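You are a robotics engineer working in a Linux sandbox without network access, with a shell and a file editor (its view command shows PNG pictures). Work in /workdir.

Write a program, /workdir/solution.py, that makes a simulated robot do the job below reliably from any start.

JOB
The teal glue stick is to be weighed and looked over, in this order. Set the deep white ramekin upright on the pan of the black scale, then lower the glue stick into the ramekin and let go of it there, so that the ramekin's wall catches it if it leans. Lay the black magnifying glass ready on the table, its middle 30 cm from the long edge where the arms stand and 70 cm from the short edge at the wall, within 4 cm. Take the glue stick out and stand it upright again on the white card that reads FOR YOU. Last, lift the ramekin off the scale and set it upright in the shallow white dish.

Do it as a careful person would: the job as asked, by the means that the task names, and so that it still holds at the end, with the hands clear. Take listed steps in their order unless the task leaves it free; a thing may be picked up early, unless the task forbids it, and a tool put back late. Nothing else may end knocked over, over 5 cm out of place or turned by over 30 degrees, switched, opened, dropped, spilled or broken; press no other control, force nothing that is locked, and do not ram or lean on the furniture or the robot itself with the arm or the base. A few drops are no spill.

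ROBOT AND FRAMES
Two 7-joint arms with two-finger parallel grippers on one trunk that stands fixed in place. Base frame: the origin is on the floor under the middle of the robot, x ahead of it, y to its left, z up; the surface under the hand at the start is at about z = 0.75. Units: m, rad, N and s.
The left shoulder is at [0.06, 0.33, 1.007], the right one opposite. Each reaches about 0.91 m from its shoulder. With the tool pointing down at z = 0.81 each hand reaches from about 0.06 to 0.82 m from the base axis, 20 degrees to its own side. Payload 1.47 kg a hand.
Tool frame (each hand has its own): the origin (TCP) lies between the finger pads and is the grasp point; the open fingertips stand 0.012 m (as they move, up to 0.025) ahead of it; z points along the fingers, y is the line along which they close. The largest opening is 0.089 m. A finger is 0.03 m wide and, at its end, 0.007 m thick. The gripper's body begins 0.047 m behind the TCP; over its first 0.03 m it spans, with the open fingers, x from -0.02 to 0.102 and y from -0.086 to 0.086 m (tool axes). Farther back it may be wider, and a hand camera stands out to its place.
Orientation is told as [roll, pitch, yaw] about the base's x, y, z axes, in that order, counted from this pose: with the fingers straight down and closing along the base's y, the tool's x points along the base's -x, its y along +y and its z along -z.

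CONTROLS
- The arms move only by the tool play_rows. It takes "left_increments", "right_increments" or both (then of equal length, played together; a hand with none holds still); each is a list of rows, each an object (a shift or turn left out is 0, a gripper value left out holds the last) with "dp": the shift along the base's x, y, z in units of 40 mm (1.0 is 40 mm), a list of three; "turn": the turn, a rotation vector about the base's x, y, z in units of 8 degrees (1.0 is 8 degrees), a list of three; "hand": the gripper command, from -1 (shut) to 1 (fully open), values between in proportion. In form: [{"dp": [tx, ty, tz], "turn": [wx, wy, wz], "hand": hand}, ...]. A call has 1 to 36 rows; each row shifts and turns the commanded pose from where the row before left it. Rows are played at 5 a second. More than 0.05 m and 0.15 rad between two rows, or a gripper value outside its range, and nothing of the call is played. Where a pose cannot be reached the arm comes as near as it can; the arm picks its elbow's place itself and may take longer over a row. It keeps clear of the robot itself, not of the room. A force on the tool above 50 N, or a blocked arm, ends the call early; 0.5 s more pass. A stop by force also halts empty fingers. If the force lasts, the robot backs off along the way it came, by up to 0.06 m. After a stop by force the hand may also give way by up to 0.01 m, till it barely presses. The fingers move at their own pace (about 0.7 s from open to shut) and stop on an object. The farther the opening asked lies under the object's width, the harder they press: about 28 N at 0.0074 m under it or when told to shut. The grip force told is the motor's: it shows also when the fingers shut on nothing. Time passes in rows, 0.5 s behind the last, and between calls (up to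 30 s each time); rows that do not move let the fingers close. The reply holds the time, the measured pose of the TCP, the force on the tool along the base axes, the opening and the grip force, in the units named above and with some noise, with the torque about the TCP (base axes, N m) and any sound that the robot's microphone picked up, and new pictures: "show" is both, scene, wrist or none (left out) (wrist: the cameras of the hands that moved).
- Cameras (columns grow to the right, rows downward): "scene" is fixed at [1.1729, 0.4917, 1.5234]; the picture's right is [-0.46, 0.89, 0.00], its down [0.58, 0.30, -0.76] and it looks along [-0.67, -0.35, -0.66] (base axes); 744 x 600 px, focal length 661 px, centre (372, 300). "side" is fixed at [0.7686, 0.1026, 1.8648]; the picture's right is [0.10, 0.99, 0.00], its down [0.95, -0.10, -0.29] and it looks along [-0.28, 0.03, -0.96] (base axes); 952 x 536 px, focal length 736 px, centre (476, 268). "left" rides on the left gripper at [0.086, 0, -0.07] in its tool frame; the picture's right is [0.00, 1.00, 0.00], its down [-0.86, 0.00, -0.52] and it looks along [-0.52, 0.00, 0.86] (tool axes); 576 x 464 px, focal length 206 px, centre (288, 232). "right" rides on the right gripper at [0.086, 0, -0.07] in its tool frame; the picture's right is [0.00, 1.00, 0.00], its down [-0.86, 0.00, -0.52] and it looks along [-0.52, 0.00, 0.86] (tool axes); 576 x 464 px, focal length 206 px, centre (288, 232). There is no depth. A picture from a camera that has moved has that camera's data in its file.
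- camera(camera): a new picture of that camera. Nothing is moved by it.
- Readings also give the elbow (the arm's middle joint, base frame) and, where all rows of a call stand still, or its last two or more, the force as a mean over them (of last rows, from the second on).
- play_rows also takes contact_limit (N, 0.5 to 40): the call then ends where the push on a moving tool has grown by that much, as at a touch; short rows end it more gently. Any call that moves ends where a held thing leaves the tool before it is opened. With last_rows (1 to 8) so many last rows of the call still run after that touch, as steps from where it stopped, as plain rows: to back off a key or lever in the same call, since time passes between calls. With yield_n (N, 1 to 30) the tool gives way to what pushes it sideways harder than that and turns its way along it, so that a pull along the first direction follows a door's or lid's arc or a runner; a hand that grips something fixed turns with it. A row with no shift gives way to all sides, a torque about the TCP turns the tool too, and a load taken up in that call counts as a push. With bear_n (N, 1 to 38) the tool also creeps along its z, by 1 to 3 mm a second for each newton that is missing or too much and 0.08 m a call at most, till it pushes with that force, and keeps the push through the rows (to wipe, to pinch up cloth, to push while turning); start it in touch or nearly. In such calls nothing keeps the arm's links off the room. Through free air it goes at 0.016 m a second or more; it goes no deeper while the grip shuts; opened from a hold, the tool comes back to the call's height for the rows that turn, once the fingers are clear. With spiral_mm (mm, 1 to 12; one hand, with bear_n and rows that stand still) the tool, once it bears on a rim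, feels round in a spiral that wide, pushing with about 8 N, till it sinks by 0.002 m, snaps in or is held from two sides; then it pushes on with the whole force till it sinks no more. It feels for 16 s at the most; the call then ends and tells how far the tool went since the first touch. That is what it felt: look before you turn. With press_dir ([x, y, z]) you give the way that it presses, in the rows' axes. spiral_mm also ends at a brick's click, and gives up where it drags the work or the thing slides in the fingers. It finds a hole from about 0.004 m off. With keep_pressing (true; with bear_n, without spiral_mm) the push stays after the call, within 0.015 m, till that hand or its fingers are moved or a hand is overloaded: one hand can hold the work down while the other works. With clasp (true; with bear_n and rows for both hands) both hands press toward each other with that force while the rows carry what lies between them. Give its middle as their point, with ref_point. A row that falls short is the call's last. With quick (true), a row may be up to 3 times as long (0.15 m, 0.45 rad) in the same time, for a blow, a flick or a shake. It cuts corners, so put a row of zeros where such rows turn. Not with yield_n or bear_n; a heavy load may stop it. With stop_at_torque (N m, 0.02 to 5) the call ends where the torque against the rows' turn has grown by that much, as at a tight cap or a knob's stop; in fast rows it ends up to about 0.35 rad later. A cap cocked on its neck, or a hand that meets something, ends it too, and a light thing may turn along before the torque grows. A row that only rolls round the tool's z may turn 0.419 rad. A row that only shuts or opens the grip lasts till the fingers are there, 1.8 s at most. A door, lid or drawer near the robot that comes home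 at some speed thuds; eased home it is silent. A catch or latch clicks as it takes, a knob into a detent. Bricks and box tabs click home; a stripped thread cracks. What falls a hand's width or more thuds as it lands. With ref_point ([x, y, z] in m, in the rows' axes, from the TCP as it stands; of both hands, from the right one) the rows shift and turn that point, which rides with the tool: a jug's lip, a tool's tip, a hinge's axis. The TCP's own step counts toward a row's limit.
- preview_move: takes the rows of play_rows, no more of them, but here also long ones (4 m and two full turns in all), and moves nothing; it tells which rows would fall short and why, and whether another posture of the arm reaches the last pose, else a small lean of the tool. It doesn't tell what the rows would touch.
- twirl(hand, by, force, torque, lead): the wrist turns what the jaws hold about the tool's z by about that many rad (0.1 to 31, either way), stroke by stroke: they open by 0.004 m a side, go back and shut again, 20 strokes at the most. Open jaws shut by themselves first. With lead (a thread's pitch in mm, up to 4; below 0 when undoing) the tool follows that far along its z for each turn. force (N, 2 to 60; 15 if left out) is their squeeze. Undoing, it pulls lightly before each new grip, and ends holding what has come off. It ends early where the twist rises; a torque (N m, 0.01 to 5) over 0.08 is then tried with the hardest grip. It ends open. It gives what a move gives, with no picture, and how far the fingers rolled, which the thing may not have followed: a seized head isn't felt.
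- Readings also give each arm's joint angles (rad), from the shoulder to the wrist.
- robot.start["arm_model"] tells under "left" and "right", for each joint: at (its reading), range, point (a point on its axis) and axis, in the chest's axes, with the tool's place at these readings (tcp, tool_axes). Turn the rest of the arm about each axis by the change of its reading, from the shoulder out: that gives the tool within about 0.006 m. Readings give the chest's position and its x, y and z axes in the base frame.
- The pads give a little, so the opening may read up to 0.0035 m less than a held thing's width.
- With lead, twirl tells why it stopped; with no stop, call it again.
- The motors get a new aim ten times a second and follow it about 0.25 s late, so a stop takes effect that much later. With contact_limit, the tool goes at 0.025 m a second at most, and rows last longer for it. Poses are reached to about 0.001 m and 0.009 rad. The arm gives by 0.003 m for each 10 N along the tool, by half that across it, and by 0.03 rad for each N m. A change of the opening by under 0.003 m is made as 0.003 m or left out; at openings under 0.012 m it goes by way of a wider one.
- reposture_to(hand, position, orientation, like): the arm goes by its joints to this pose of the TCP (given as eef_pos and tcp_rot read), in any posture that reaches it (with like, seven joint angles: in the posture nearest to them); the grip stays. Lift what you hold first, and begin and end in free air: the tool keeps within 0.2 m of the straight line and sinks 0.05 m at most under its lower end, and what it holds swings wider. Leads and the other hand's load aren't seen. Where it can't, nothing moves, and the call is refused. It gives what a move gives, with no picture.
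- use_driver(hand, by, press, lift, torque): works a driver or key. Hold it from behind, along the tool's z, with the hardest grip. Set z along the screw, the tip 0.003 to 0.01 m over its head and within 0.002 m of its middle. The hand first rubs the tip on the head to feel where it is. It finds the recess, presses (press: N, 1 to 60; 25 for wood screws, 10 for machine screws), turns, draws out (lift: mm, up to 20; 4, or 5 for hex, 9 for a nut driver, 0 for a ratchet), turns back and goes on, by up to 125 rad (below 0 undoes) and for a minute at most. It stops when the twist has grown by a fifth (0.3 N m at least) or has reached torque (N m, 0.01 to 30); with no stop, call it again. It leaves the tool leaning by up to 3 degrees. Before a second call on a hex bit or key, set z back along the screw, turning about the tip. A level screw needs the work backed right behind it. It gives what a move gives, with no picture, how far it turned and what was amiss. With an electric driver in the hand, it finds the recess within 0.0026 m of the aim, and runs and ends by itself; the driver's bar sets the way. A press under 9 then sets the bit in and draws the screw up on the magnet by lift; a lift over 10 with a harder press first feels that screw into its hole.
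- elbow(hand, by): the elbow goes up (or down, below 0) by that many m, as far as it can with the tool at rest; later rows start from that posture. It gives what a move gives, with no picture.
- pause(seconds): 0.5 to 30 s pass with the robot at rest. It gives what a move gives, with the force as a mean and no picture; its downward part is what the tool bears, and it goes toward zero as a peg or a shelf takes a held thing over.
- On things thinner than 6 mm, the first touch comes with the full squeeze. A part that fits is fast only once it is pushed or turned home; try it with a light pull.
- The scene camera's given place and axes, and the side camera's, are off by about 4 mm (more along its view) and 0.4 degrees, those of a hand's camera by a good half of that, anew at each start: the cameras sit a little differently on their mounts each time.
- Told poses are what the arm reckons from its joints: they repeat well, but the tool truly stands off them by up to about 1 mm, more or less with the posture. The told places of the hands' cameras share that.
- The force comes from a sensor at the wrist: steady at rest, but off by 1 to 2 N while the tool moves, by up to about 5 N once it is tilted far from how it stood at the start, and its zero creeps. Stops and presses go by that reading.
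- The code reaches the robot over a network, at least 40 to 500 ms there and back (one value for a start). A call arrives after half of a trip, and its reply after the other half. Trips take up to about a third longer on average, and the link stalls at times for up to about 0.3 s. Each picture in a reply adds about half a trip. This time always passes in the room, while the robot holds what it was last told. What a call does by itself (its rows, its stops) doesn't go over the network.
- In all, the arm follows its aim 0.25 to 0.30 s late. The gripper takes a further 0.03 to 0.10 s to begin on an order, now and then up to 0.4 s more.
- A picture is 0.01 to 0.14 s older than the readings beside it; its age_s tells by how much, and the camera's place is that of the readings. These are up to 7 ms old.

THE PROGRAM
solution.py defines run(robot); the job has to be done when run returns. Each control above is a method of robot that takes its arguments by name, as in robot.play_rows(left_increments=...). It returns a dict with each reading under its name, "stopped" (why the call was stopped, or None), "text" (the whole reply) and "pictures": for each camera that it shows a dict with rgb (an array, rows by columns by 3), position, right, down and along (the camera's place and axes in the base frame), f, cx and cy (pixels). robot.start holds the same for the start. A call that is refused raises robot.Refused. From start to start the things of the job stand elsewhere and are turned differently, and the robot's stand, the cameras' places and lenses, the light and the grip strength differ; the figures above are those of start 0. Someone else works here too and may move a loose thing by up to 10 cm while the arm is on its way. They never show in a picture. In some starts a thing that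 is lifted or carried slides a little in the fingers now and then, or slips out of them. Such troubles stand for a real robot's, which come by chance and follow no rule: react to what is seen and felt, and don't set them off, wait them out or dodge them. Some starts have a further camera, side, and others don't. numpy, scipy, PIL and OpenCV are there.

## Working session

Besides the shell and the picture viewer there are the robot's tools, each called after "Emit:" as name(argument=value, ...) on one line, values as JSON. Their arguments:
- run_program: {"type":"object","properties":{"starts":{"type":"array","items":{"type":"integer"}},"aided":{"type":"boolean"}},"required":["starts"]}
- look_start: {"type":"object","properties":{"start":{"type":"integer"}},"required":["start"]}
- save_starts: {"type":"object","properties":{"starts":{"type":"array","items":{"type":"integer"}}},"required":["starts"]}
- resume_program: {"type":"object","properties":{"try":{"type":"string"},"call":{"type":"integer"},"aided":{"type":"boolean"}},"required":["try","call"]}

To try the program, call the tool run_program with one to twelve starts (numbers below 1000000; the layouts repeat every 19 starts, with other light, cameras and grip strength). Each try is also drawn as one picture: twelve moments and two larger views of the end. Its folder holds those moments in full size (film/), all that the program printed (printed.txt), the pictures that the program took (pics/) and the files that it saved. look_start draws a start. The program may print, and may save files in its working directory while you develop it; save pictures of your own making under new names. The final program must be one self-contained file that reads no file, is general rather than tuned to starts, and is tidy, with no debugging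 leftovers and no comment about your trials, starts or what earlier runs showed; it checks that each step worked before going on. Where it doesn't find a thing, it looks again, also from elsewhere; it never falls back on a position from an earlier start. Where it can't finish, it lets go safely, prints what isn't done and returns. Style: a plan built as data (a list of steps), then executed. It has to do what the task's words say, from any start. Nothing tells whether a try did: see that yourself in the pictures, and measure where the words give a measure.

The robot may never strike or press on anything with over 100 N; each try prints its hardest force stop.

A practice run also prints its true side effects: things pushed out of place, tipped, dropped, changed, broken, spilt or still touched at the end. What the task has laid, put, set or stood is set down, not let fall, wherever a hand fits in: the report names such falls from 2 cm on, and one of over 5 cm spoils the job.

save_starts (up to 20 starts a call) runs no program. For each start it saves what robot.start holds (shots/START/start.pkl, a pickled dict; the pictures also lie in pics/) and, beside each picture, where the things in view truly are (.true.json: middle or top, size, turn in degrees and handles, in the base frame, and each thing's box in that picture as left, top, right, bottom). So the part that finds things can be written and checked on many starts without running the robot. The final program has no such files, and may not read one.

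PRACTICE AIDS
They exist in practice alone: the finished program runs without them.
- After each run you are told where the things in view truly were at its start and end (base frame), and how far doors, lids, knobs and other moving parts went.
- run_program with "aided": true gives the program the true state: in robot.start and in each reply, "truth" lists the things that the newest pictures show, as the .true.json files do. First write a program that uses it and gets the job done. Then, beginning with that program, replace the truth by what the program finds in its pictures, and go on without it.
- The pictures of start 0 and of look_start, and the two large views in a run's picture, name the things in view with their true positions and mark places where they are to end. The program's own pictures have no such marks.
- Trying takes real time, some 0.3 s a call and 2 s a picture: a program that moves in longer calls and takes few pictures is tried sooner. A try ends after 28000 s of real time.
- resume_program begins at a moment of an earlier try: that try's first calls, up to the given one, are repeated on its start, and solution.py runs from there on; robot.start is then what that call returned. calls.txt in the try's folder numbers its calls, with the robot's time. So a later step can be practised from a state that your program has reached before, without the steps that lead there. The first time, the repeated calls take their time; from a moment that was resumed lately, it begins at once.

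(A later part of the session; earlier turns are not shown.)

View /workdir/dev/m_scene_0.png

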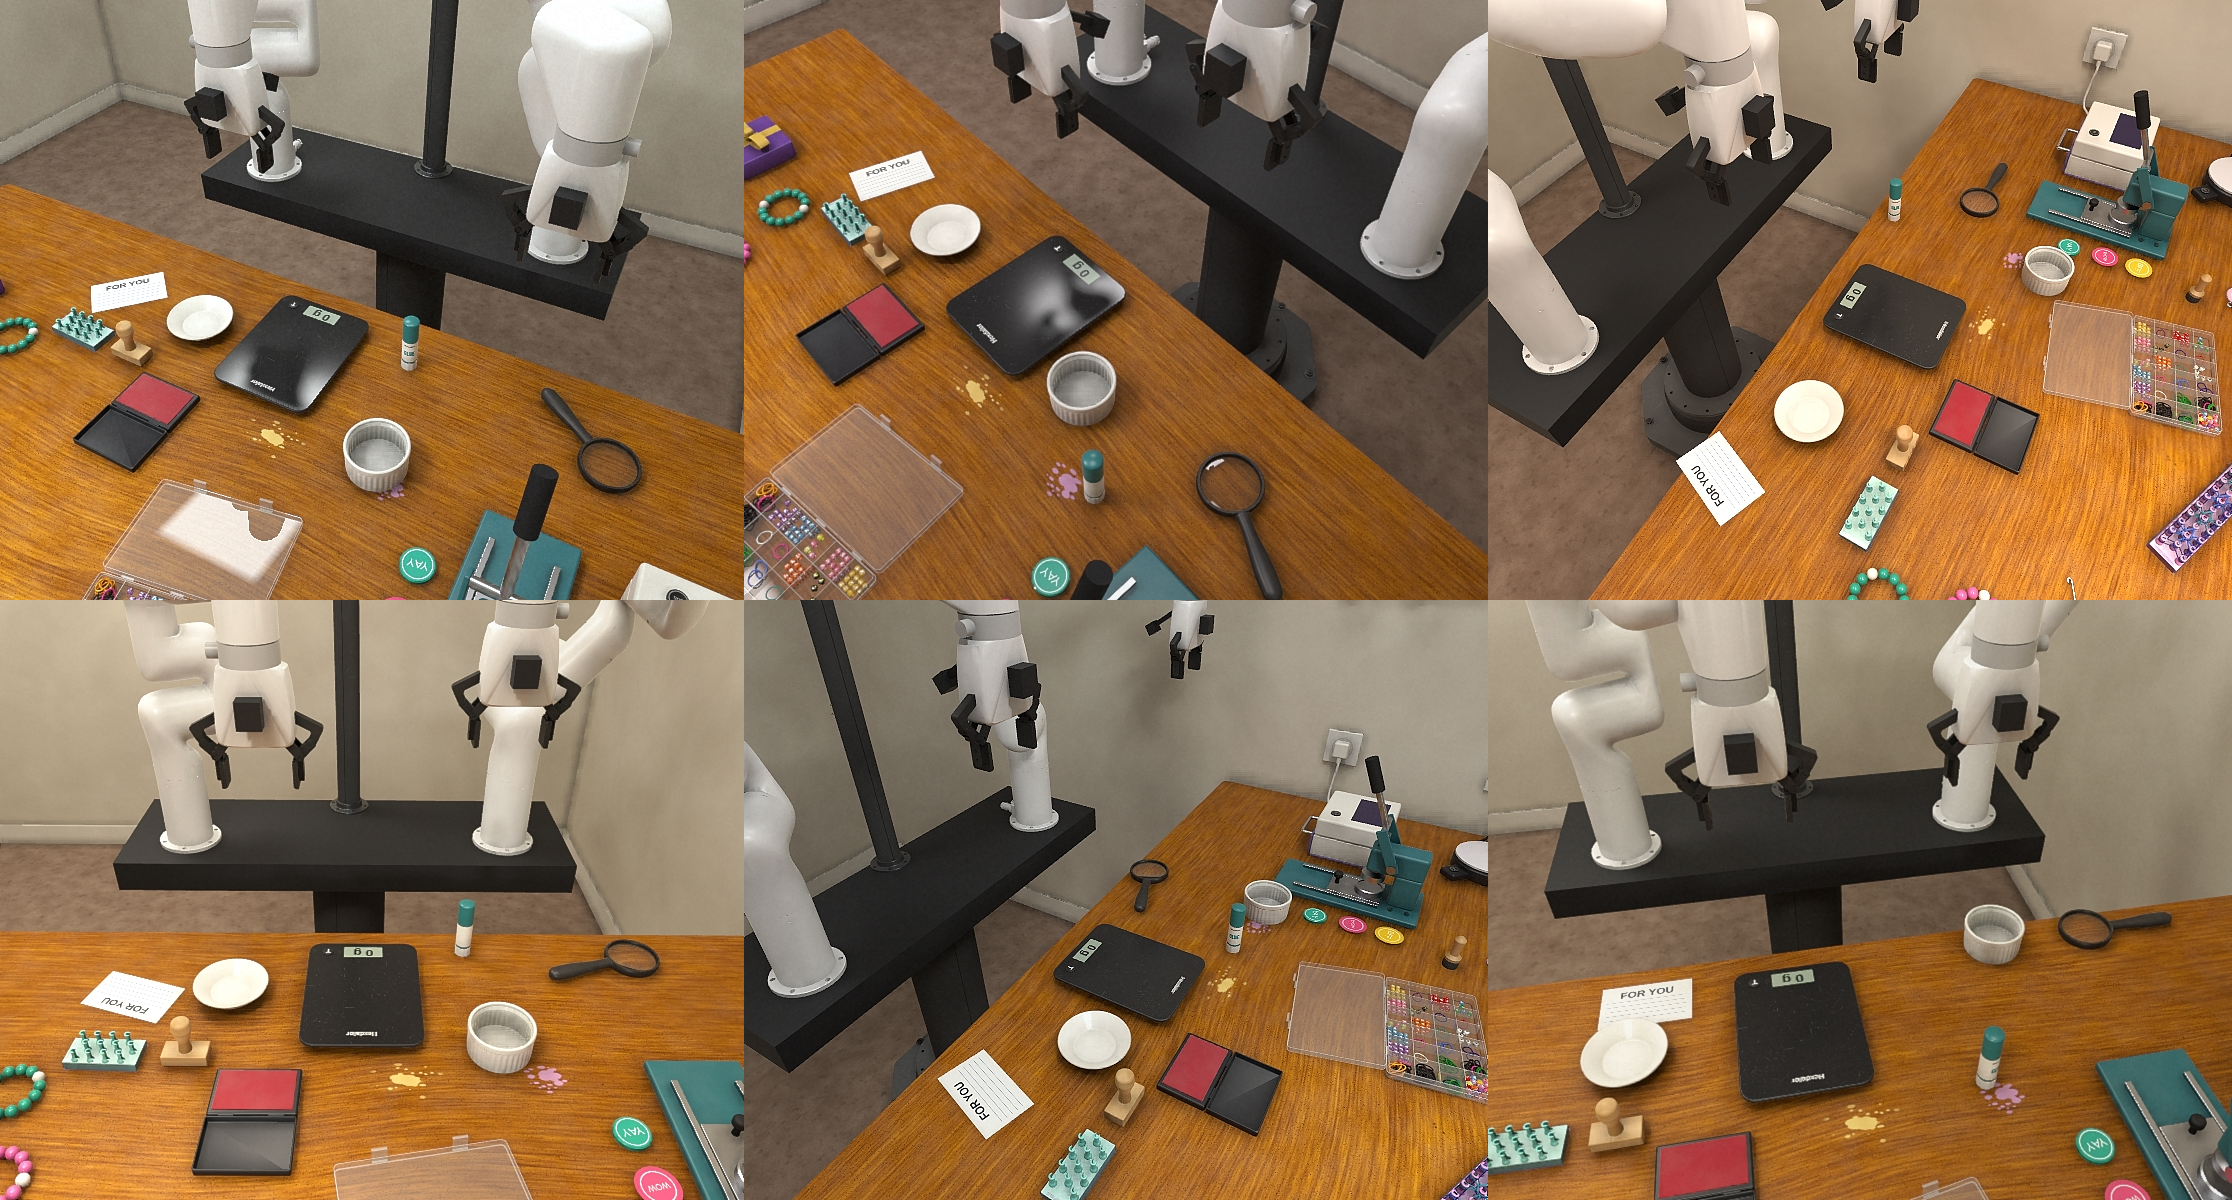

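View /workdir/dev/m_scene_6.png

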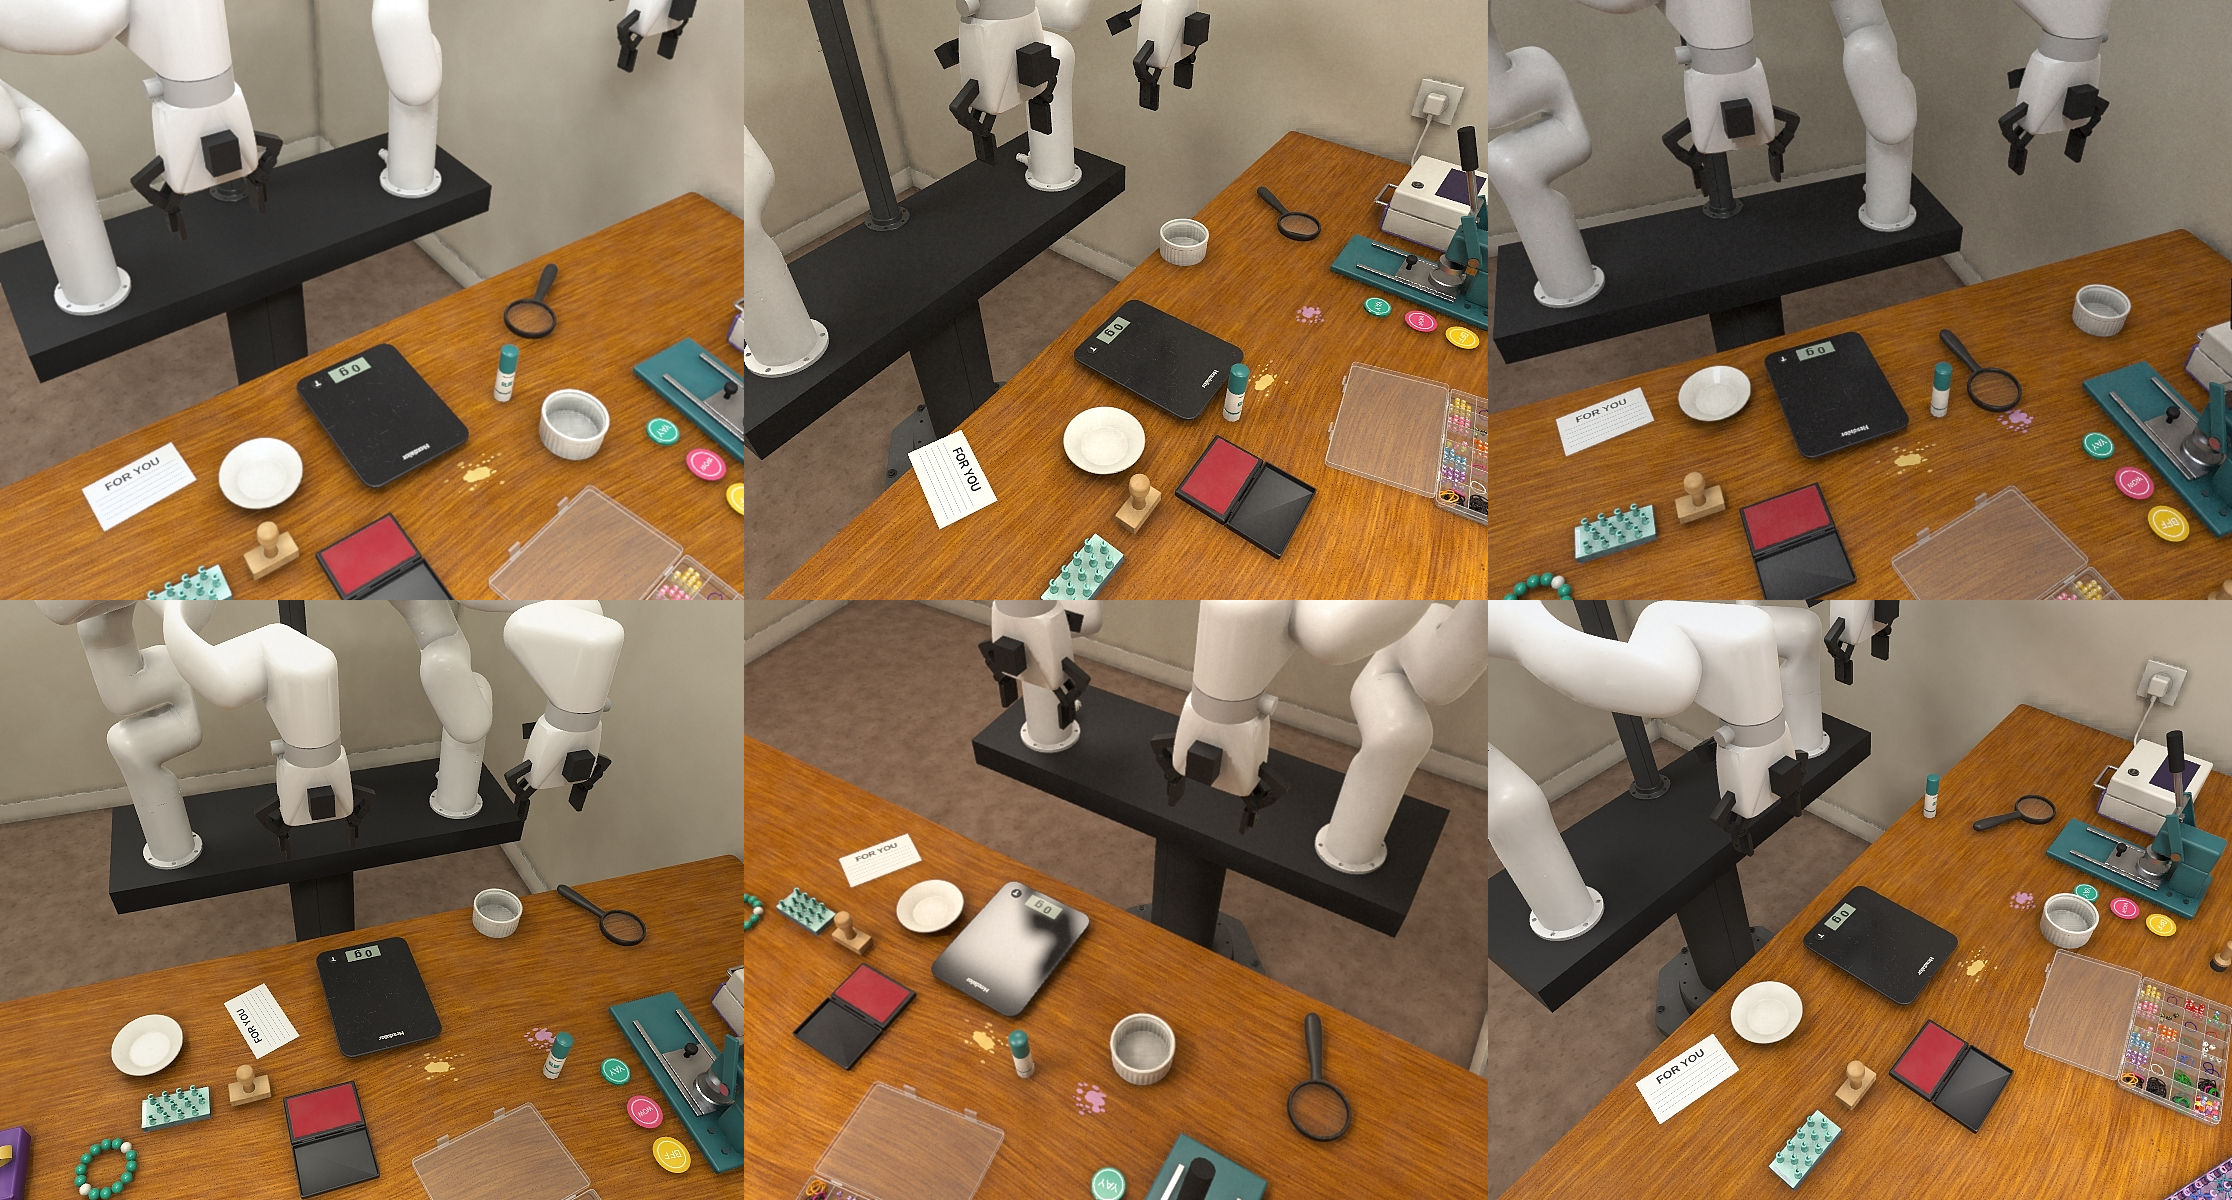

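View /workdir/dev/m_scene_12.png

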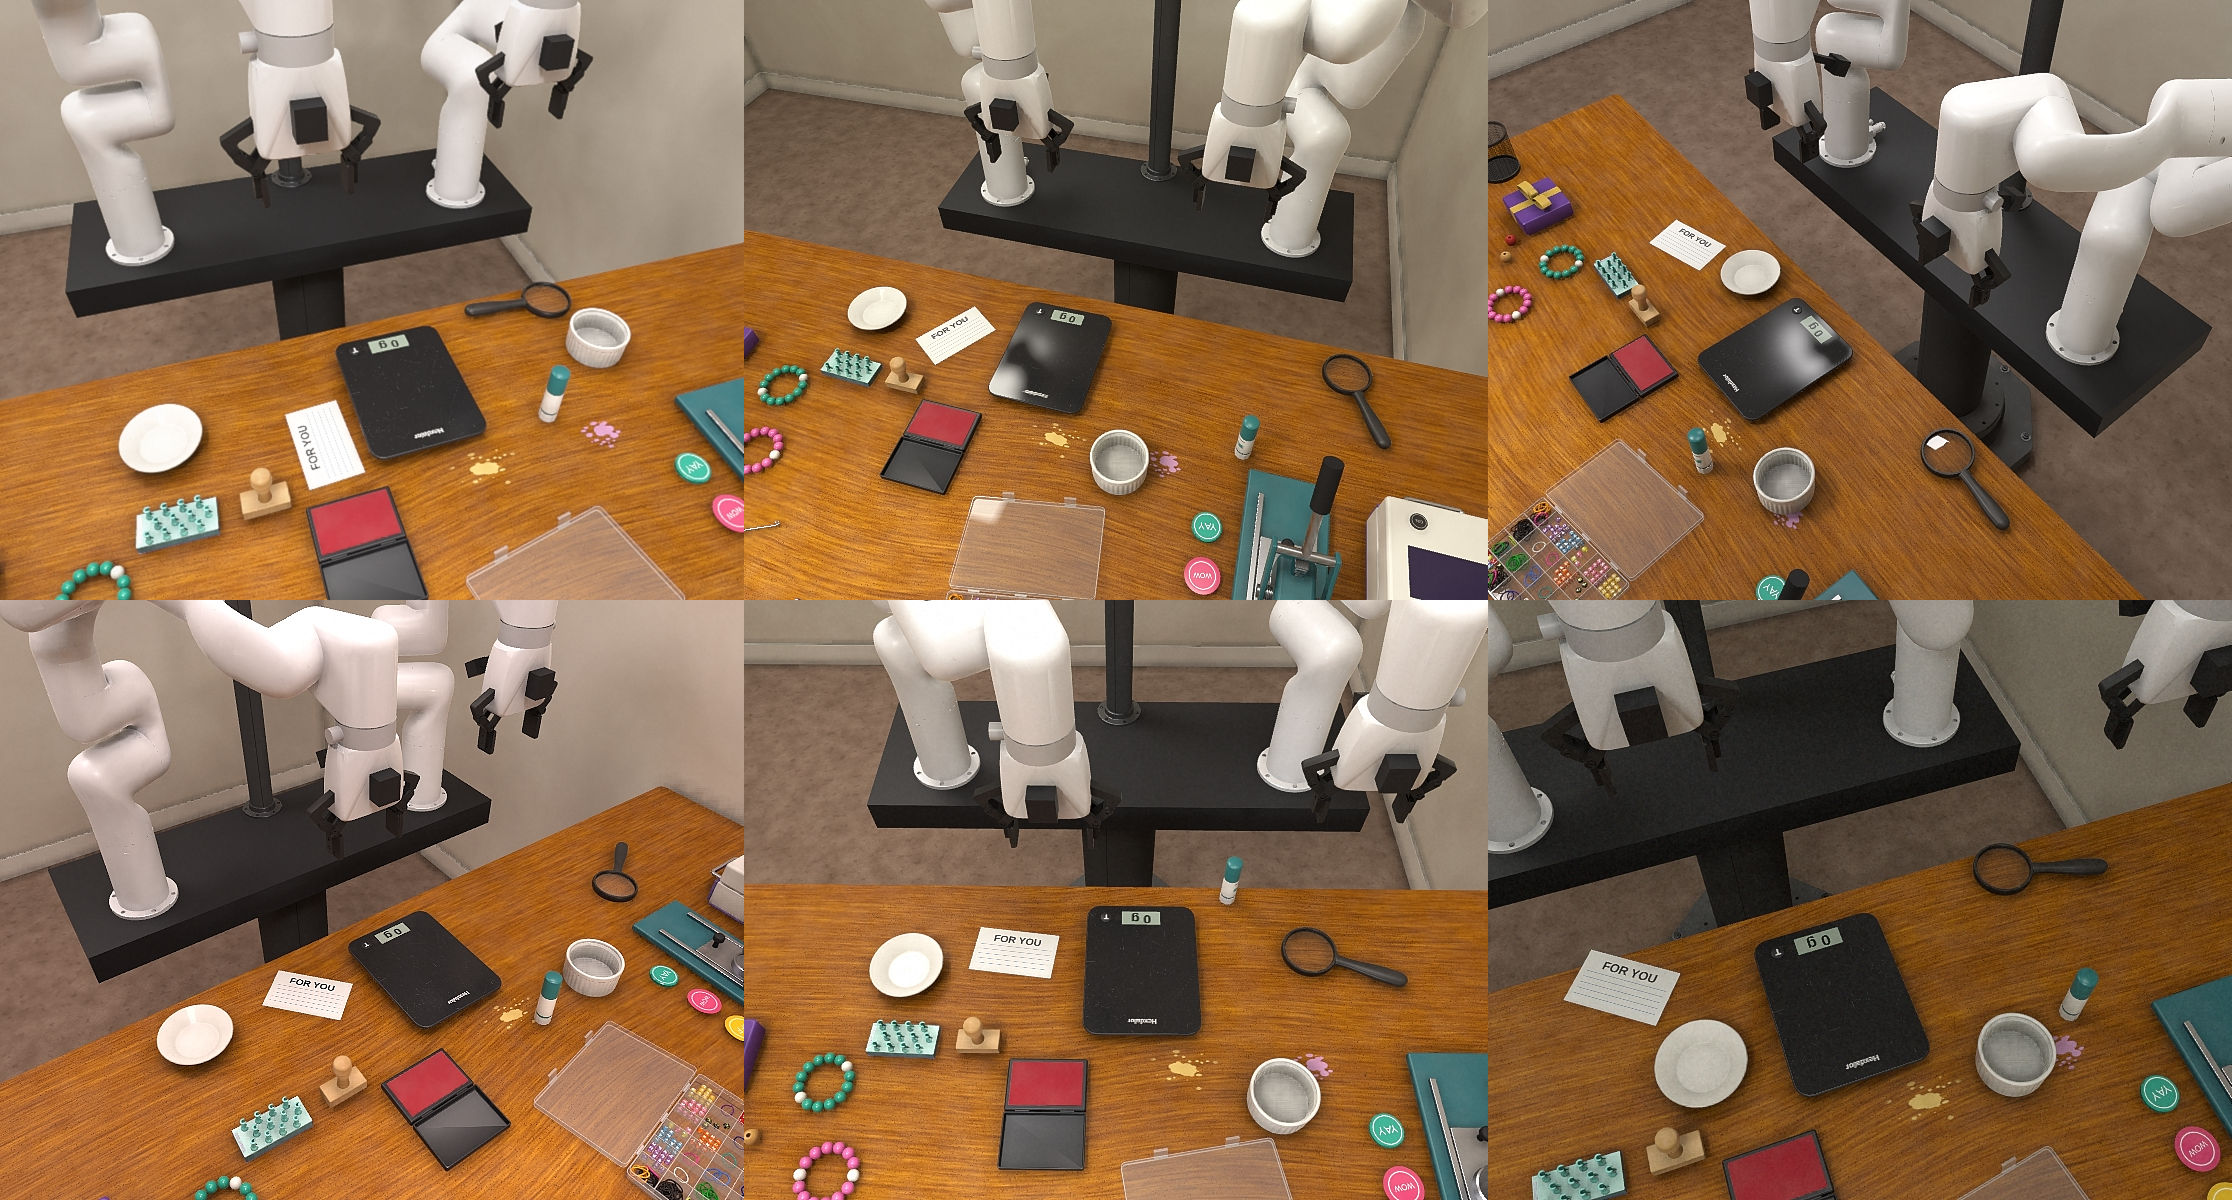

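```bash
cd /workdir; cat > dev/list2.py <<'E'
import json,glob,pickle,sys,os
for s in sorted(int(x) for x in os.listdir('shots')):
    T={}
    for f in glob.glob(f'shots/{s}/pics/*.true.json'):
        for t in json.load(open(f))['things']:
            T[t['name']]=t
    d=pickle.load(open(f'shots/{s}/start.pkl','rb'))
    def g(n,y=False):
        t=T.get(n)
        if not t: return '-'
        c=t.get('centre',t.get('top'))
        return f"{c[0]:.3f},{c[1]:6.3f}"+(f",{t['yaw']:5.0f}" if y else '')
    print(f"{s:3d}",'side' in d['pictures'],'tab',g('craft table',1),'sc',g('bead scale',1),'ram',g('bead bowl'),'glue',g('glue stick'),'mag',g('magnifying glass',1),'dish',g('bead dish'),'card',g('gift card',1))
E
python3 dev/list2.py
```

```text
  0 True tab 0.920, 0.040,   90 sc 0.560, 0.040,  -90 ram 0.687, 0.251 glue 0.496, 0.212 mag 0.515, 0.493,   52 dish 0.575,-0.134 card 0.563,-0.307,  136
  1 True tab 0.920, 0.040,   90 sc 0.560, 0.040,  -90 ram 0.612, 0.203 glue 0.691, 0.317 mag 0.584, 0.468, -117 dish 0.580,-0.161 card 0.567,-0.348,  165
  2 True tab 0.920,-0.010,   90 sc 0.560,-0.010,  -90 ram 0.774, 0.208 glue 0.444, 0.231 mag 0.592, 0.405,  -93 dish 0.524,-0.254 card 0.455,-0.401,  158
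  3 True tab 0.920, 0.040,   90 sc 0.560, 0.040,  -90 ram 0.660, 0.225 glue 0.450, 0.200 mag 0.487, 0.416,  108 dish 0.553,-0.153 card 0.560,-0.298, -108
  4 True tab 0.920,-0.060,   90 sc 0.560,-0.060,  -90 ram 0.705, 0.230 glue 0.690, 0.092 mag 0.460, 0.189,  110 dish 0.593,-0.227 card 0.500,-0.367,  163
  5 True tab 0.920,-0.060,   90 sc 0.560,-0.060,  -90 ram 0.444, 0.254 glue 0.683, 0.164 mag 0.443, 0.463,  -91 dish 0.568,-0.288 card 0.470,-0.270,   90
  6 True tab 0.920,-0.060,   90 sc 0.560,-0.060,  -90 ram 0.729, 0.148 glue 0.622, 0.114 mag 0.493, 0.296,  -57 dish 0.573,-0.252 card 0.492,-0.392,   95
  7 True tab 0.920,-0.010,   90 sc 0.560,-0.010,  -90 ram 0.445, 0.251 glue 0.702,-0.036 mag 0.546, 0.479,  -32 dish 0.590,-0.190 card 0.454,-0.343,  -23
  8 True tab 0.870, 0.040,   90 sc 0.510, 0.040,  -90 ram 0.521, 0.533 glue 0.599, 0.178 mag 0.546, 0.270,    6 dish 0.456,-0.132 card 0.429,-0.296,   98
  9 True tab 0.920,-0.010,   90 sc 0.560,-0.010,  -90 ram 0.450, 0.259 glue 0.767, 0.215 mag 0.487, 0.460,   27 dish 0.566,-0.384 card 0.553,-0.207, -162
 10 True tab 0.920,-0.060,   90 sc 0.560,-0.060,  -90 ram 0.618, 0.209 glue 0.719, 0.077 mag 0.519, 0.432,   24 dish 0.570,-0.219 card 0.524,-0.380,  150
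 11 True tab 0.920,-0.060,   90 sc 0.560,-0.060,  -90 ram 0.798, 0.162 glue 0.444, 0.281 mag 0.590, 0.373,   60 dish 0.502,-0.279 card 0.473,-0.420,   76
 12 True tab 0.920, 0.040,   90 sc 0.560, 0.040,  -90 ram 0.562, 0.356 glue 0.659, 0.220 mag 0.439, 0.284,   85 dish 0.553,-0.309 card 0.611,-0.099, -177
 13 True tab 0.870,-0.060,   90 sc 0.510,-0.060,  -90 ram 0.688, 0.112 glue 0.609, 0.295 mag 0.461, 0.475, -154 dish 0.498,-0.416 card 0.505,-0.255,  145
 14 True tab 0.870, 0.040,   90 sc 0.510, 0.040,  -90 ram 0.637, 0.244 glue 0.712, 0.135 mag 0.416, 0.408,  -98 dish 0.438,-0.138 card 0.482,-0.290,  107
 15 True tab 0.870,-0.010,   90 sc 0.510,-0.010,  -90 ram 0.676, 0.209 glue 0.694, 0.082 mag 0.517, 0.472,  -56 dish 0.441,-0.376 card 0.451,-0.194,   43
 16 True tab 0.870, 0.040,   90 sc 0.510, 0.040,  -90 ram 0.708, 0.224 glue 0.372, 0.182 mag 0.494, 0.348, -111 dish 0.514,-0.312 card 0.479,-0.156,   83
 17 True tab 0.870, 0.040,   90 sc 0.510, 0.040,  -90 ram 0.652, 0.212 glue 0.615, 0.310 mag 0.406, 0.372, -108 dish 0.540,-0.140 card 0.398,-0.215,   55
 18 True tab 0.920,-0.010,   90 sc 0.560,-0.010,  -90 ram 0.508, 0.497 glue 0.708, 0.104 mag 0.572, 0.277,  118 dish 0.579,-0.246 card 0.446,-0.228,  -68
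```

```bash
cd /workdir; python3 - <<'E'
from PIL import Image
ims=[Image.open(f'/workdir/shots/{s}/pics/000_{cam}.png') for s in (1,4,5,10,16,17) for cam in ('right','left')]
w=max(i.size[0] for i in ims);h=max(i.size[1] for i in ims)
cols=4
M=Image.new('RGB',(w*cols,h*((len(ims)+cols-1)//cols)))
for i,im in enumerate(ims): M.paste(im,((i%cols)*w,(i//cols)*h))
M.save(f'/workdir/dev/m_hand.png')
import pickle
for s in range(19):
    d=pickle.load(open(f'shots/{s}/start.pkl','rb'))
    print(s,[ (c,p['f'],p['rgb'].shape[:2]) for c,p in d['pictures'].items()], d['pictures']['side']['position'], d['left_eef_pos'], d['right_eef_pos'], d['left_joint angles'], d['right_joint angles'])
E
```

```text
0 [('scene', 660.6, (600, 744)), ('right', 205.5, (464, 576)), ('left', 205.5, (464, 576)), ('side', 736.3, (536, 952))] [0.7686 0.1026 1.8648] [0.4779, 0.4, 1.0157] [0.4507, -0.1064, 1.0191] [-1.424, -0.445, 1.077, 2.077, 0.398, 1.307, 2.637] [0.525, -0.093, -0.005, 1.995, 0.0, 1.241, -2.62]
1 [('scene', 759.8, (600, 744)), ('right', 205.5, (464, 576)), ('left', 205.5, (464, 576)), ('side', 482.5, (536, 952))] [ 0.5835 -0.1516  1.8741] [0.3975, 0.2366, 1.1008] [0.4615, -0.0357, 1.0135] [1.307, -0.639, -0.716, 2.049, -0.403, 1.6, -2.456] [0.436, 0.07, 0.202, 1.827, -0.014, 1.246, -2.498]
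2 [('scene', 580.0, (600, 744)), ('right', 205.5, (464, 576)), ('left', 205.5, (464, 576)), ('side', 566.8, (536, 952))] [0.6527 0.0846 1.869 ] [0.4015, 0.2315, 1.089] [0.369, -0.1303, 1.0925] [1.223, -0.583, -0.681, 2.079, -0.36, 1.539, -2.501] [1.018, -0.398, -0.351, 2.044, -0.134, 1.475, -2.436]
3 [('scene', 649.8, (600, 744)), ('right', 205.5, (464, 576)), ('left', 205.5, (464, 576)), ('side', 454.3, (536, 952))] [ 0.6278 -0.2199  1.8082] [0.3927, 0.2445, 1.09] [0.4527, -0.0981, 1.0536] [1.452, -0.775, -0.78, 2.089, -0.517, 1.648, -2.349] [0.531, -0.08, 0.002, 1.883, 0.0, 1.339, -2.608]
4 [('scene', 561.7, (600, 744)), ('right', 205.5, (464, 576)), ('left', 205.5, (464, 576)), ('side', 574.6, (536, 952))] [ 0.3643 -0.2686  1.8772] [0.3289, 0.6265, 1.0843] [0.3783, -0.1011, 1.1321] [-0.511, -0.276, -0.276, 1.979, -0.075, 1.429, 2.379] [0.827, -0.272, -0.168, 1.843, -0.045, 1.566, -2.475]
5 [('scene', 672.9, (600, 744)), ('right', 205.5, (464, 576)), ('left', 205.5, (464, 576)), ('side', 650.3, (536, 952))] [ 0.5698 -0.213   2.1556] [0.4043, 0.2256, 1.04] [0.4533, -0.0933, 1.043] [1.433, -0.702, -0.843, 2.197, -0.508, 1.47, -2.36] [0.447, -0.07, 0.091, 1.901, 0.007, 1.311, -2.606]
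6 [('scene', 741.4, (600, 744)), ('right', 205.5, (464, 576)), ('left', 205.5, (464, 576)), ('side', 736.3, (536, 952))] [0.6576 0.2827 1.9248] [0.3382, 0.6181, 1.0474] [0.4448, -0.21, 1.0925] [-0.956, -0.269, 0.134, 2.086, 0.037, 1.321, 2.307] [1.705, -0.651, -0.997, 1.911, -0.534, 1.614, -2.353]
7 [('scene', 629.7, (600, 744)), ('right', 205.5, (464, 576)), ('left', 205.5, (464, 576)), ('side', 639.7, (536, 952))] [ 0.7126 -0.0348  1.8564] [0.4057, 0.2232, 1.0674] [0.381, -0.0889, 1.1077] [1.567, -0.77, -0.869, 2.105, -0.559, 1.592, -2.29] [0.785, -0.253, -0.12, 1.899, -0.03, 1.494, -2.47]
8 [('scene', 632.0, (600, 744)), ('right', 205.5, (464, 576)), ('left', 205.5, (464, 576)), ('side', 422.7, (536, 952))] [ 0.471  -0.1832  1.8321] [0.4676, 0.3893, 1.0722] [0.3898, -0.0373, 1.0901] [-1.15, -0.368, 0.836, 1.97, 0.274, 1.431, 2.754] [0.649, -0.127, 0.07, 1.827, 0.009, 1.44, -2.424]
9 [('scene', 600.0, (600, 744)), ('right', 205.5, (464, 576)), ('left', 205.5, (464, 576)), ('side', 556.7, (536, 952))] [ 0.5997 -0.1352  1.8679] [0.4687, 0.2989, 1.0318] [0.4573, -0.0708, 1.0305] [-1.175, -0.527, 1.018, 2.075, 0.45, 1.382, 2.826] [0.476, -0.016, 0.099, 1.876, 0.002, 1.281, -2.566]
10 [('scene', 683.2, (600, 744)), ('right', 205.5, (464, 576)), ('left', 205.5, (464, 576)), ('side', 537.6, (536, 952))] [ 0.7799 -0.1619  1.8247] [0.423, 0.1879, 1.0701] [0.3775, -0.1024, 1.085] [1.021, -0.361, -0.536, 2.049, -0.185, 1.408, -2.597] [0.826, -0.304, -0.169, 2.009, -0.052, 1.431, -2.471]
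11 [('scene', 607.8, (600, 744)), ('right', 205.5, (464, 576)), ('left', 205.5, (464, 576)), ('side', 736.3, (536, 952))] [ 1.0011 -0.1601  2.1404] [0.355, 0.1637, 1.1025] [0.4344, -0.1589, 1.0301] [1.07, -0.517, -0.405, 2.087, -0.195, 1.536, -2.424] [1.449, -0.38, -0.876, 2.087, -0.298, 1.316, -2.456]
12 [('scene', 609.9, (600, 744)), ('right', 205.5, (464, 576)), ('left', 205.5, (464, 576)), ('side', 736.3, (536, 952))] [0.8827 0.1729 2.0536] [0.3723, 0.2743, 1.0754] [0.5027, -0.0748, 1.0932] [1.395, -0.902, -0.745, 2.187, -0.567, 1.686, -2.337] [0.166, 0.129, 0.393, 1.536, -0.051, 1.487, -2.585]
13 [('scene', 612.5, (600, 744)), ('right', 205.5, (464, 576)), ('left', 205.5, (464, 576)), ('side', 429.1, (536, 952))] [ 0.492  -0.1896  1.886 ] [0.4132, 0.2091, 1.0864] [0.3695, -0.1298, 1.0789] [1.089, -0.447, -0.592, 2.046, -0.244, 1.478, -2.573] [1.061, -0.408, -0.389, 2.087, -0.152, 1.438, -2.419]
14 [('scene', 824.2, (600, 744)), ('right', 205.5, (464, 576)), ('left', 205.5, (464, 576)), ('side', 490.8, (536, 952))] [ 0.5248 -0.273   1.7899] [0.3662, 0.2834, 1.0768] [0.3885, -0.0484, 1.1144] [1.11, -0.782, -0.627, 2.222, -0.426, 1.592, -2.515] [0.648, -0.145, 0.054, 1.775, 0.009, 1.51, -2.44]
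15 [('scene', 625.9, (600, 744)), ('right', 205.5, (464, 576)), ('left', 205.5, (464, 576)), ('side', 736.3, (536, 952))] [0.6691 0.0032 1.9101] [0.4056, 0.2232, 1.0652] [0.4548, -0.0857, 1.0185] [0.534, -0.407, -0.19, 2.15, -0.075, 1.393, -2.768] [0.489, -0.047, 0.065, 1.946, 0.003, 1.243, -2.59]
16 [('scene', 660.0, (600, 744)), ('right', 205.5, (464, 576)), ('left', 205.5, (464, 576)), ('side', 736.3, (536, 952))] [0.6516 0.1156 2.1536] [0.4419, 0.2991, 1.0444] [0.456, -0.0776, 1.0084] [1.18, -0.562, -0.862, 2.126, -0.421, 1.419, -2.672] [0.496, -0.024, 0.072, 1.948, 0.002, 1.218, -2.576]
17 [('scene', 757.1, (600, 744)), ('right', 205.5, (464, 576)), ('left', 205.5, (464, 576)), ('side', 736.3, (536, 952))] [ 0.3891 -0.2475  2.0966] [0.4524, 0.418, 1.0623] [0.3816, -0.0881, 1.098] [-1.222, -0.417, 0.82, 2.028, 0.305, 1.414, 2.646] [0.815, -0.255, -0.145, 1.929, -0.037, 1.466, -2.463]
18 [('scene', 693.4, (600, 744)), ('right', 205.5, (464, 576)), ('left', 205.5, (464, 576)), ('side', 736.3, (536, 952))] [0.8812 0.1334 2.1289] [0.3537, 0.2981, 1.1002] [0.4542, -0.0883, 1.0247] [0.709, -0.681, -0.393, 2.194, -0.243, 1.59, -2.749] [0.489, -0.054, 0.059, 1.936, 0.003, 1.26, -2.595]
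```

View /workdir/dev/m_hand.png

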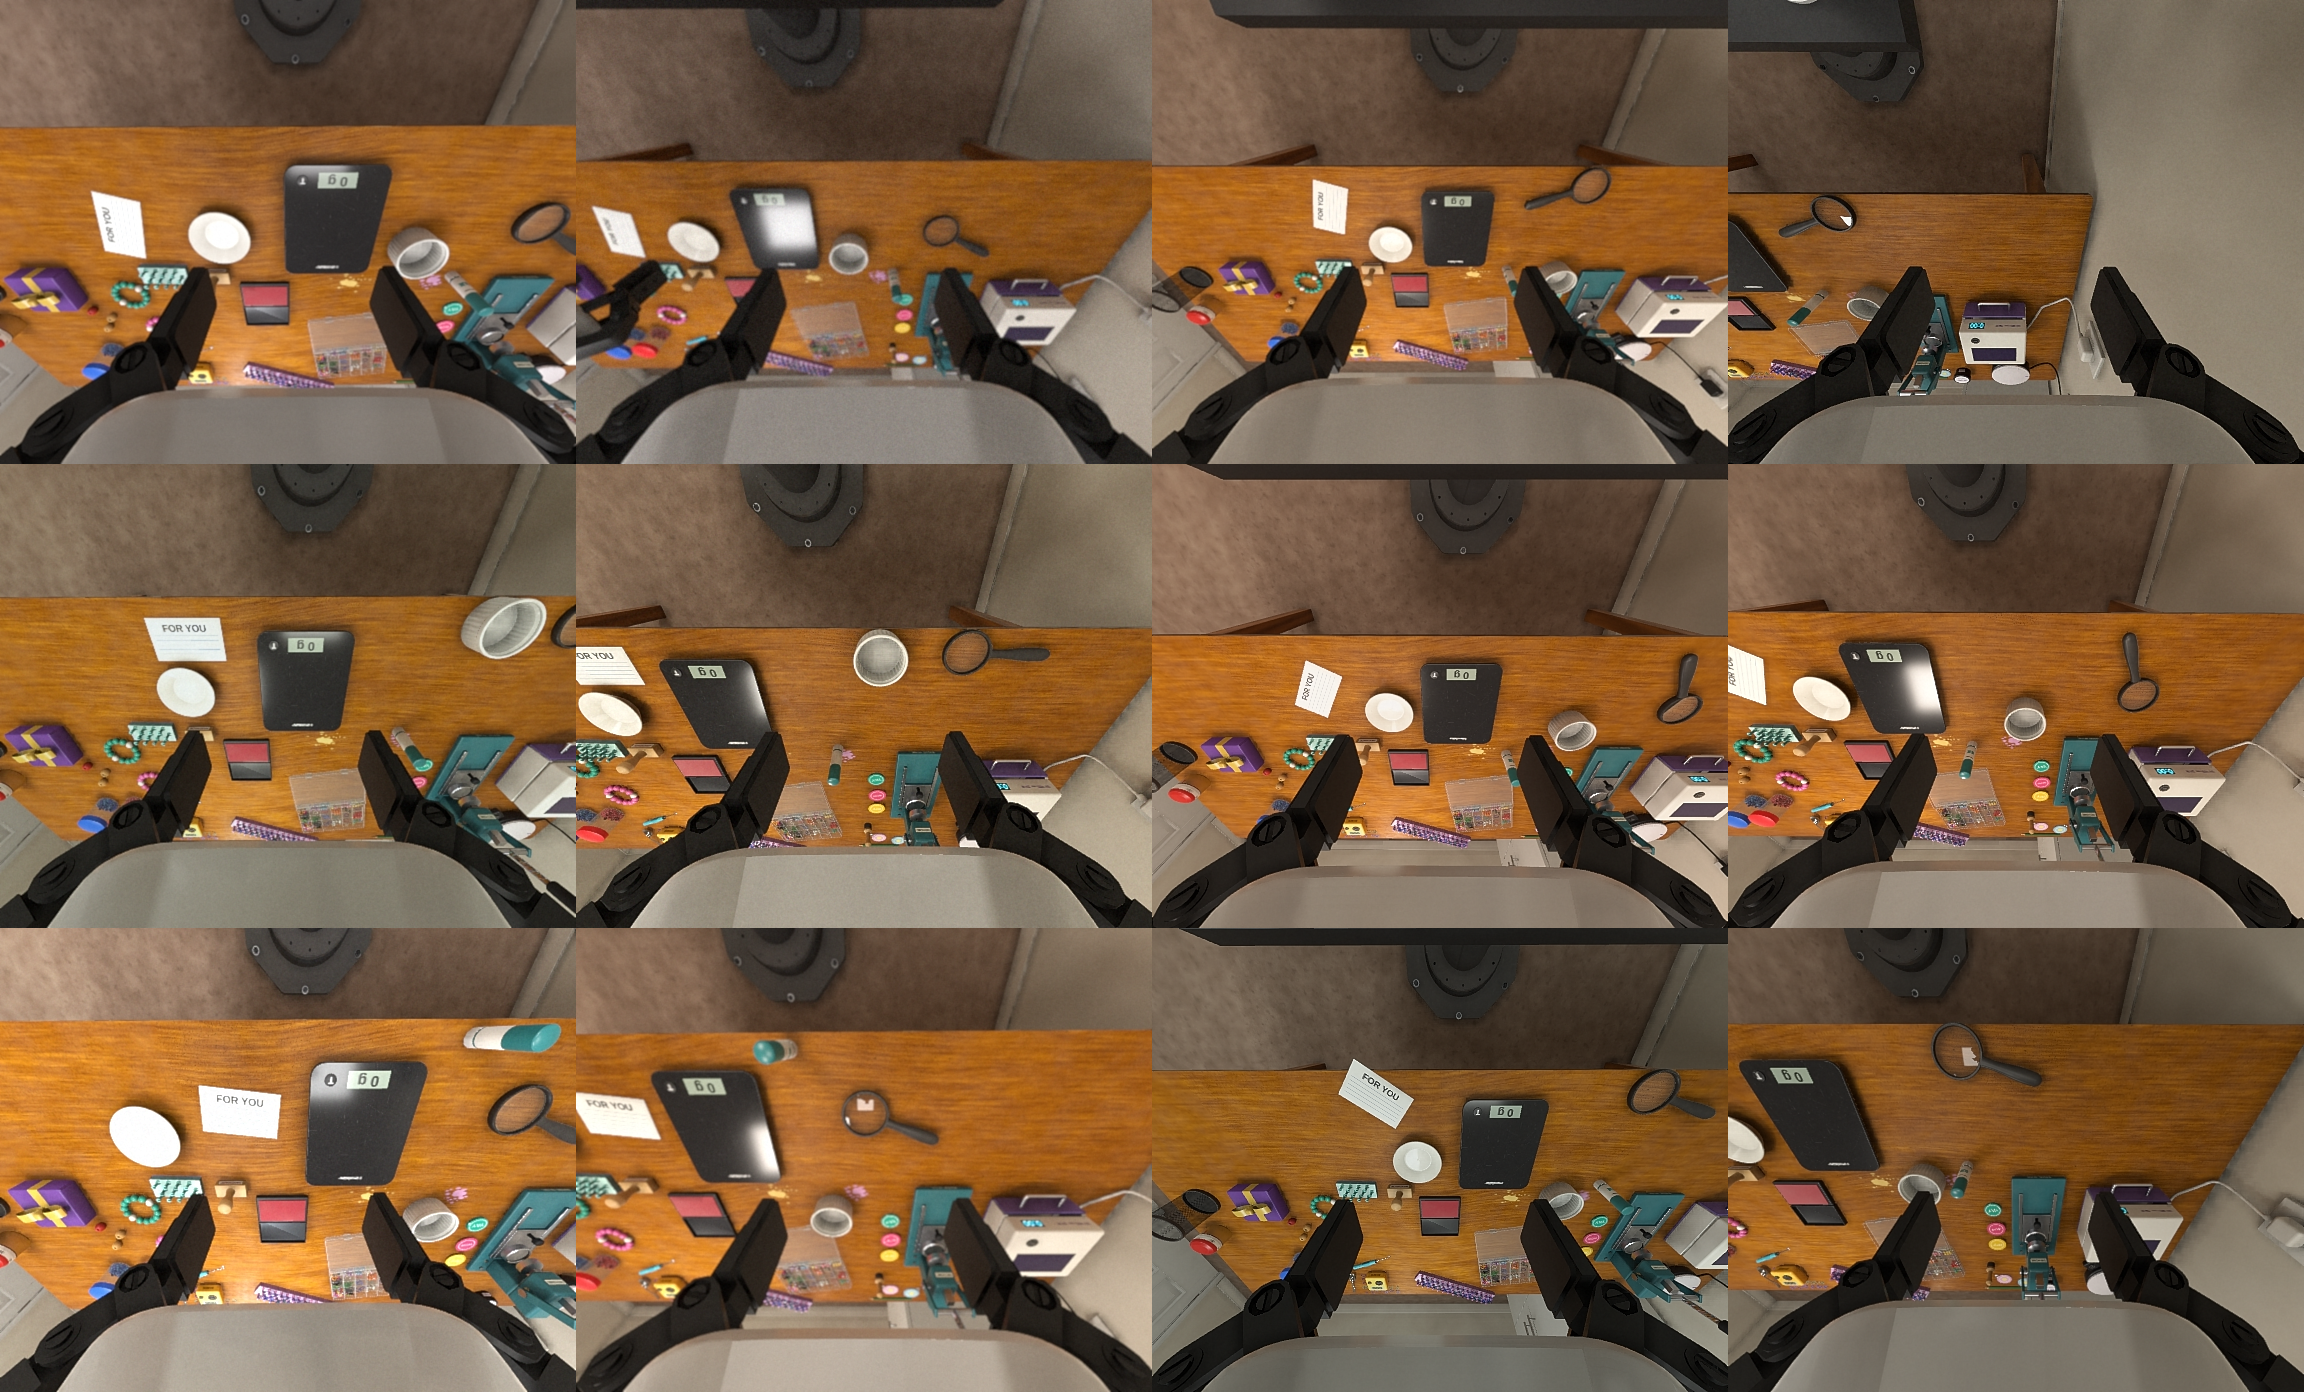

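Emit:
look_start(start=13)

```text
time_s: 0.0
left_eef_pos: [0.4132, 0.2091, 1.0864]
left_tcp_rot: [0.0, 0.0, 0.002]
left_wrist_force: [0.0, 0.0, 0.0]
left_ft_torque: [0.0, 0.0, 0.0]
left_gripper_width: 0.0888
left_gripper_force: 0.1
left_joint angles: [1.089, -0.447, -0.592, 2.046, -0.244, 1.478, -2.573]
left_elbow: [0.0449, 0.4211, 1.2901]
right_eef_pos: [0.3695, -0.1298, 1.0789]
right_tcp_rot: [0.0, 0.0, 0.0]
right_wrist_force: [0.0, 0.0, 0.0]
right_ft_torque: [0.0, 0.0, 0.0]
right_gripper_width: 0.0888
right_gripper_force: 0.1
right_joint angles: [1.061, -0.408, -0.389, 2.087, -0.152, 1.438, -2.419]
right_elbow: [0.042, -0.402, 1.2951]
chest position: [-0.0001, -0.0002, 1.0071]
chest axes: [[1.0, 0.0004, 0.0], [-0.0004, 1.0, 0.0], [0.0, 0.0, 1.0]]
pictures: runs/002_start13/pics/000_scene.png, runs/002_start13/pics/000_right.png, runs/002_start13/pics/000_left.png, runs/002_start13/pics/000_side.png
```

View /workdir/runs/002_start13/pics/000_side.png

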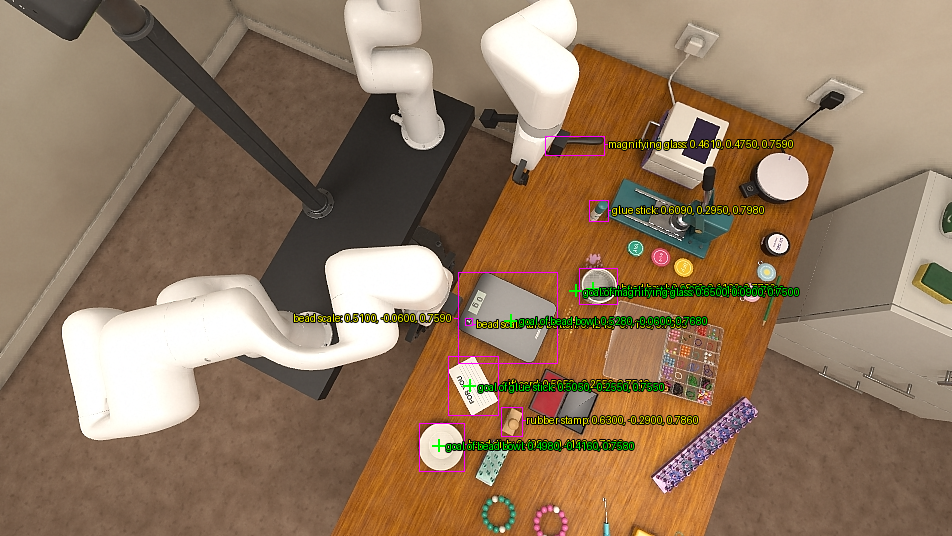

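Emit:
save_starts(starts=[19,20,21,22,23,24,25,26,27,28,29,30,31,32,33,34,35,36,37,1000])

```text
shots/19: start.pkl, pics/000_scene.true.json, pics/000_right.true.json, pics/000_left.true.json, pics/000_side.true.json
shots/20: start.pkl, pics/000_scene.true.json, pics/000_right.true.json, pics/000_left.true.json, pics/000_side.true.json
shots/21: start.pkl, pics/000_scene.true.json, pics/000_right.true.json, pics/000_left.true.json, pics/000_side.true.json
shots/22: start.pkl, pics/000_scene.true.json, pics/000_right.true.json, pics/000_left.true.json, pics/000_side.true.json
shots/23: start.pkl, pics/000_scene.true.json, pics/000_right.true.json, pics/000_left.true.json, pics/000_side.true.json
shots/24: start.pkl, pics/000_scene.true.json, pics/000_right.true.json, pics/000_left.true.json, pics/000_side.true.json
shots/25: start.pkl, pics/000_scene.true.json, pics/000_right.true.json, pics/000_left.true.json, pics/000_side.true.json
shots/26: start.pkl, pics/000_scene.true.json, pics/000_right.true.json, pics/000_left.true.json, pics/000_side.true.json
shots/27: start.pkl, pics/000_scene.true.json, pics/000_right.true.json, pics/000_left.true.json, pics/000_side.true.json
shots/28: start.pkl, pics/000_scene.true.json, pics/000_right.true.json, pics/000_left.true.json, pics/000_side.true.json
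shots/29: start.pkl, pics/000_scene.true.json, pics/000_right.true.json, pics/000_left.true.json, pics/000_side.true.json
shots/30: start.pkl, pics/000_scene.true.json, pics/000_right.true.json, pics/000_left.true.json, pics/000_side.true.json
shots/31: start.pkl, pics/000_scene.true.json, pics/000_right.true.json, pics/000_left.true.json, pics/000_side.true.json
shots/32: start.pkl, pics/000_scene.true.json, pics/000_right.true.json, pics/000_left.true.json, pics/000_side.true.json
shots/33: start.pkl, pics/000_scene.true.json, pics/000_right.true.json, pics/000_left.true.json, pics/000_side.true.json
shots/34: start.pkl, pics/000_scene.true.json, pics/000_right.true.json, pics/000_left.true.json, pics/000_side.true.json
shots/35: start.pkl, pics/000_scene.true.json, pics/000_right.true.json, pics/000_left.true.json, pics/000_side.true.json
shots/36: start.pkl, pics/000_scene.true.json, pics/000_right.true.json, pics/000_left.true.json, pics/000_side.true.json
shots/37: start.pkl, pics/000_scene.true.json, pics/000_right.true.json, pics/000_left.true.json, pics/000_side.true.json
shots/1000: start.pkl, pics/000_scene.true.json, pics/000_right.true.json, pics/000_left.true.json, pics/000_side.true.json
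```

```bash
cd /workdir; cat > solution.py <<'E'
import numpy as np, os, time, sys
def run(robot):
    print(os.getcwd(), os.listdir('.'), os.path.exists('/workdir/dev'), sys.version, os.cpu_count())
    print([m for m in dir(robot) if not m.startswith('_')])
    s=robot.start
    print(s.keys()); print([t['name'] for t in s['truth']])
    p=np.array(s['left_eef_pos'])
    for tgt,yaw in (([0.757,0.17,0.78],0),([0.757,0.17,0.78],-60),([0.8,0.17,0.78],60),([0.6,0.2,0.8],0),([0.6,0.2,0.8],-170)):
        t=time.time()
        r=robot.preview_move(left_increments=[{'dp':list((np.array(tgt)-p)/0.04),'turn':[0,0,yaw/8]}])
        print(tgt,yaw,{k:v for k,v in r.items() if k!='pictures'},time.time()-t)
    r=robot.play_rows(left_increments=[{'dp':[0.3,-0.3,0],'turn':[0,0,1],'hand':0}]*5,show='both')
    print({k:v for k,v in r.items() if k not in('pictures','truth')}, list(r['pictures']))
    r=robot.camera(camera='side')
    print({k:v for k,v in r.items() if k not in('pictures','truth')}, list(r['pictures']))
    r=robot.pause(seconds=0.5)
    print(r['text'])
    for h in (-1,-0.8,-0.5,0,0.5,1):
        r=robot.play_rows(left_increments=[{'hand':h}],show='wrist')
        print(h,r['time_s'],r['left_gripper_width'],r['left_gripper_force'])
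E
```

```text
(no output)
```

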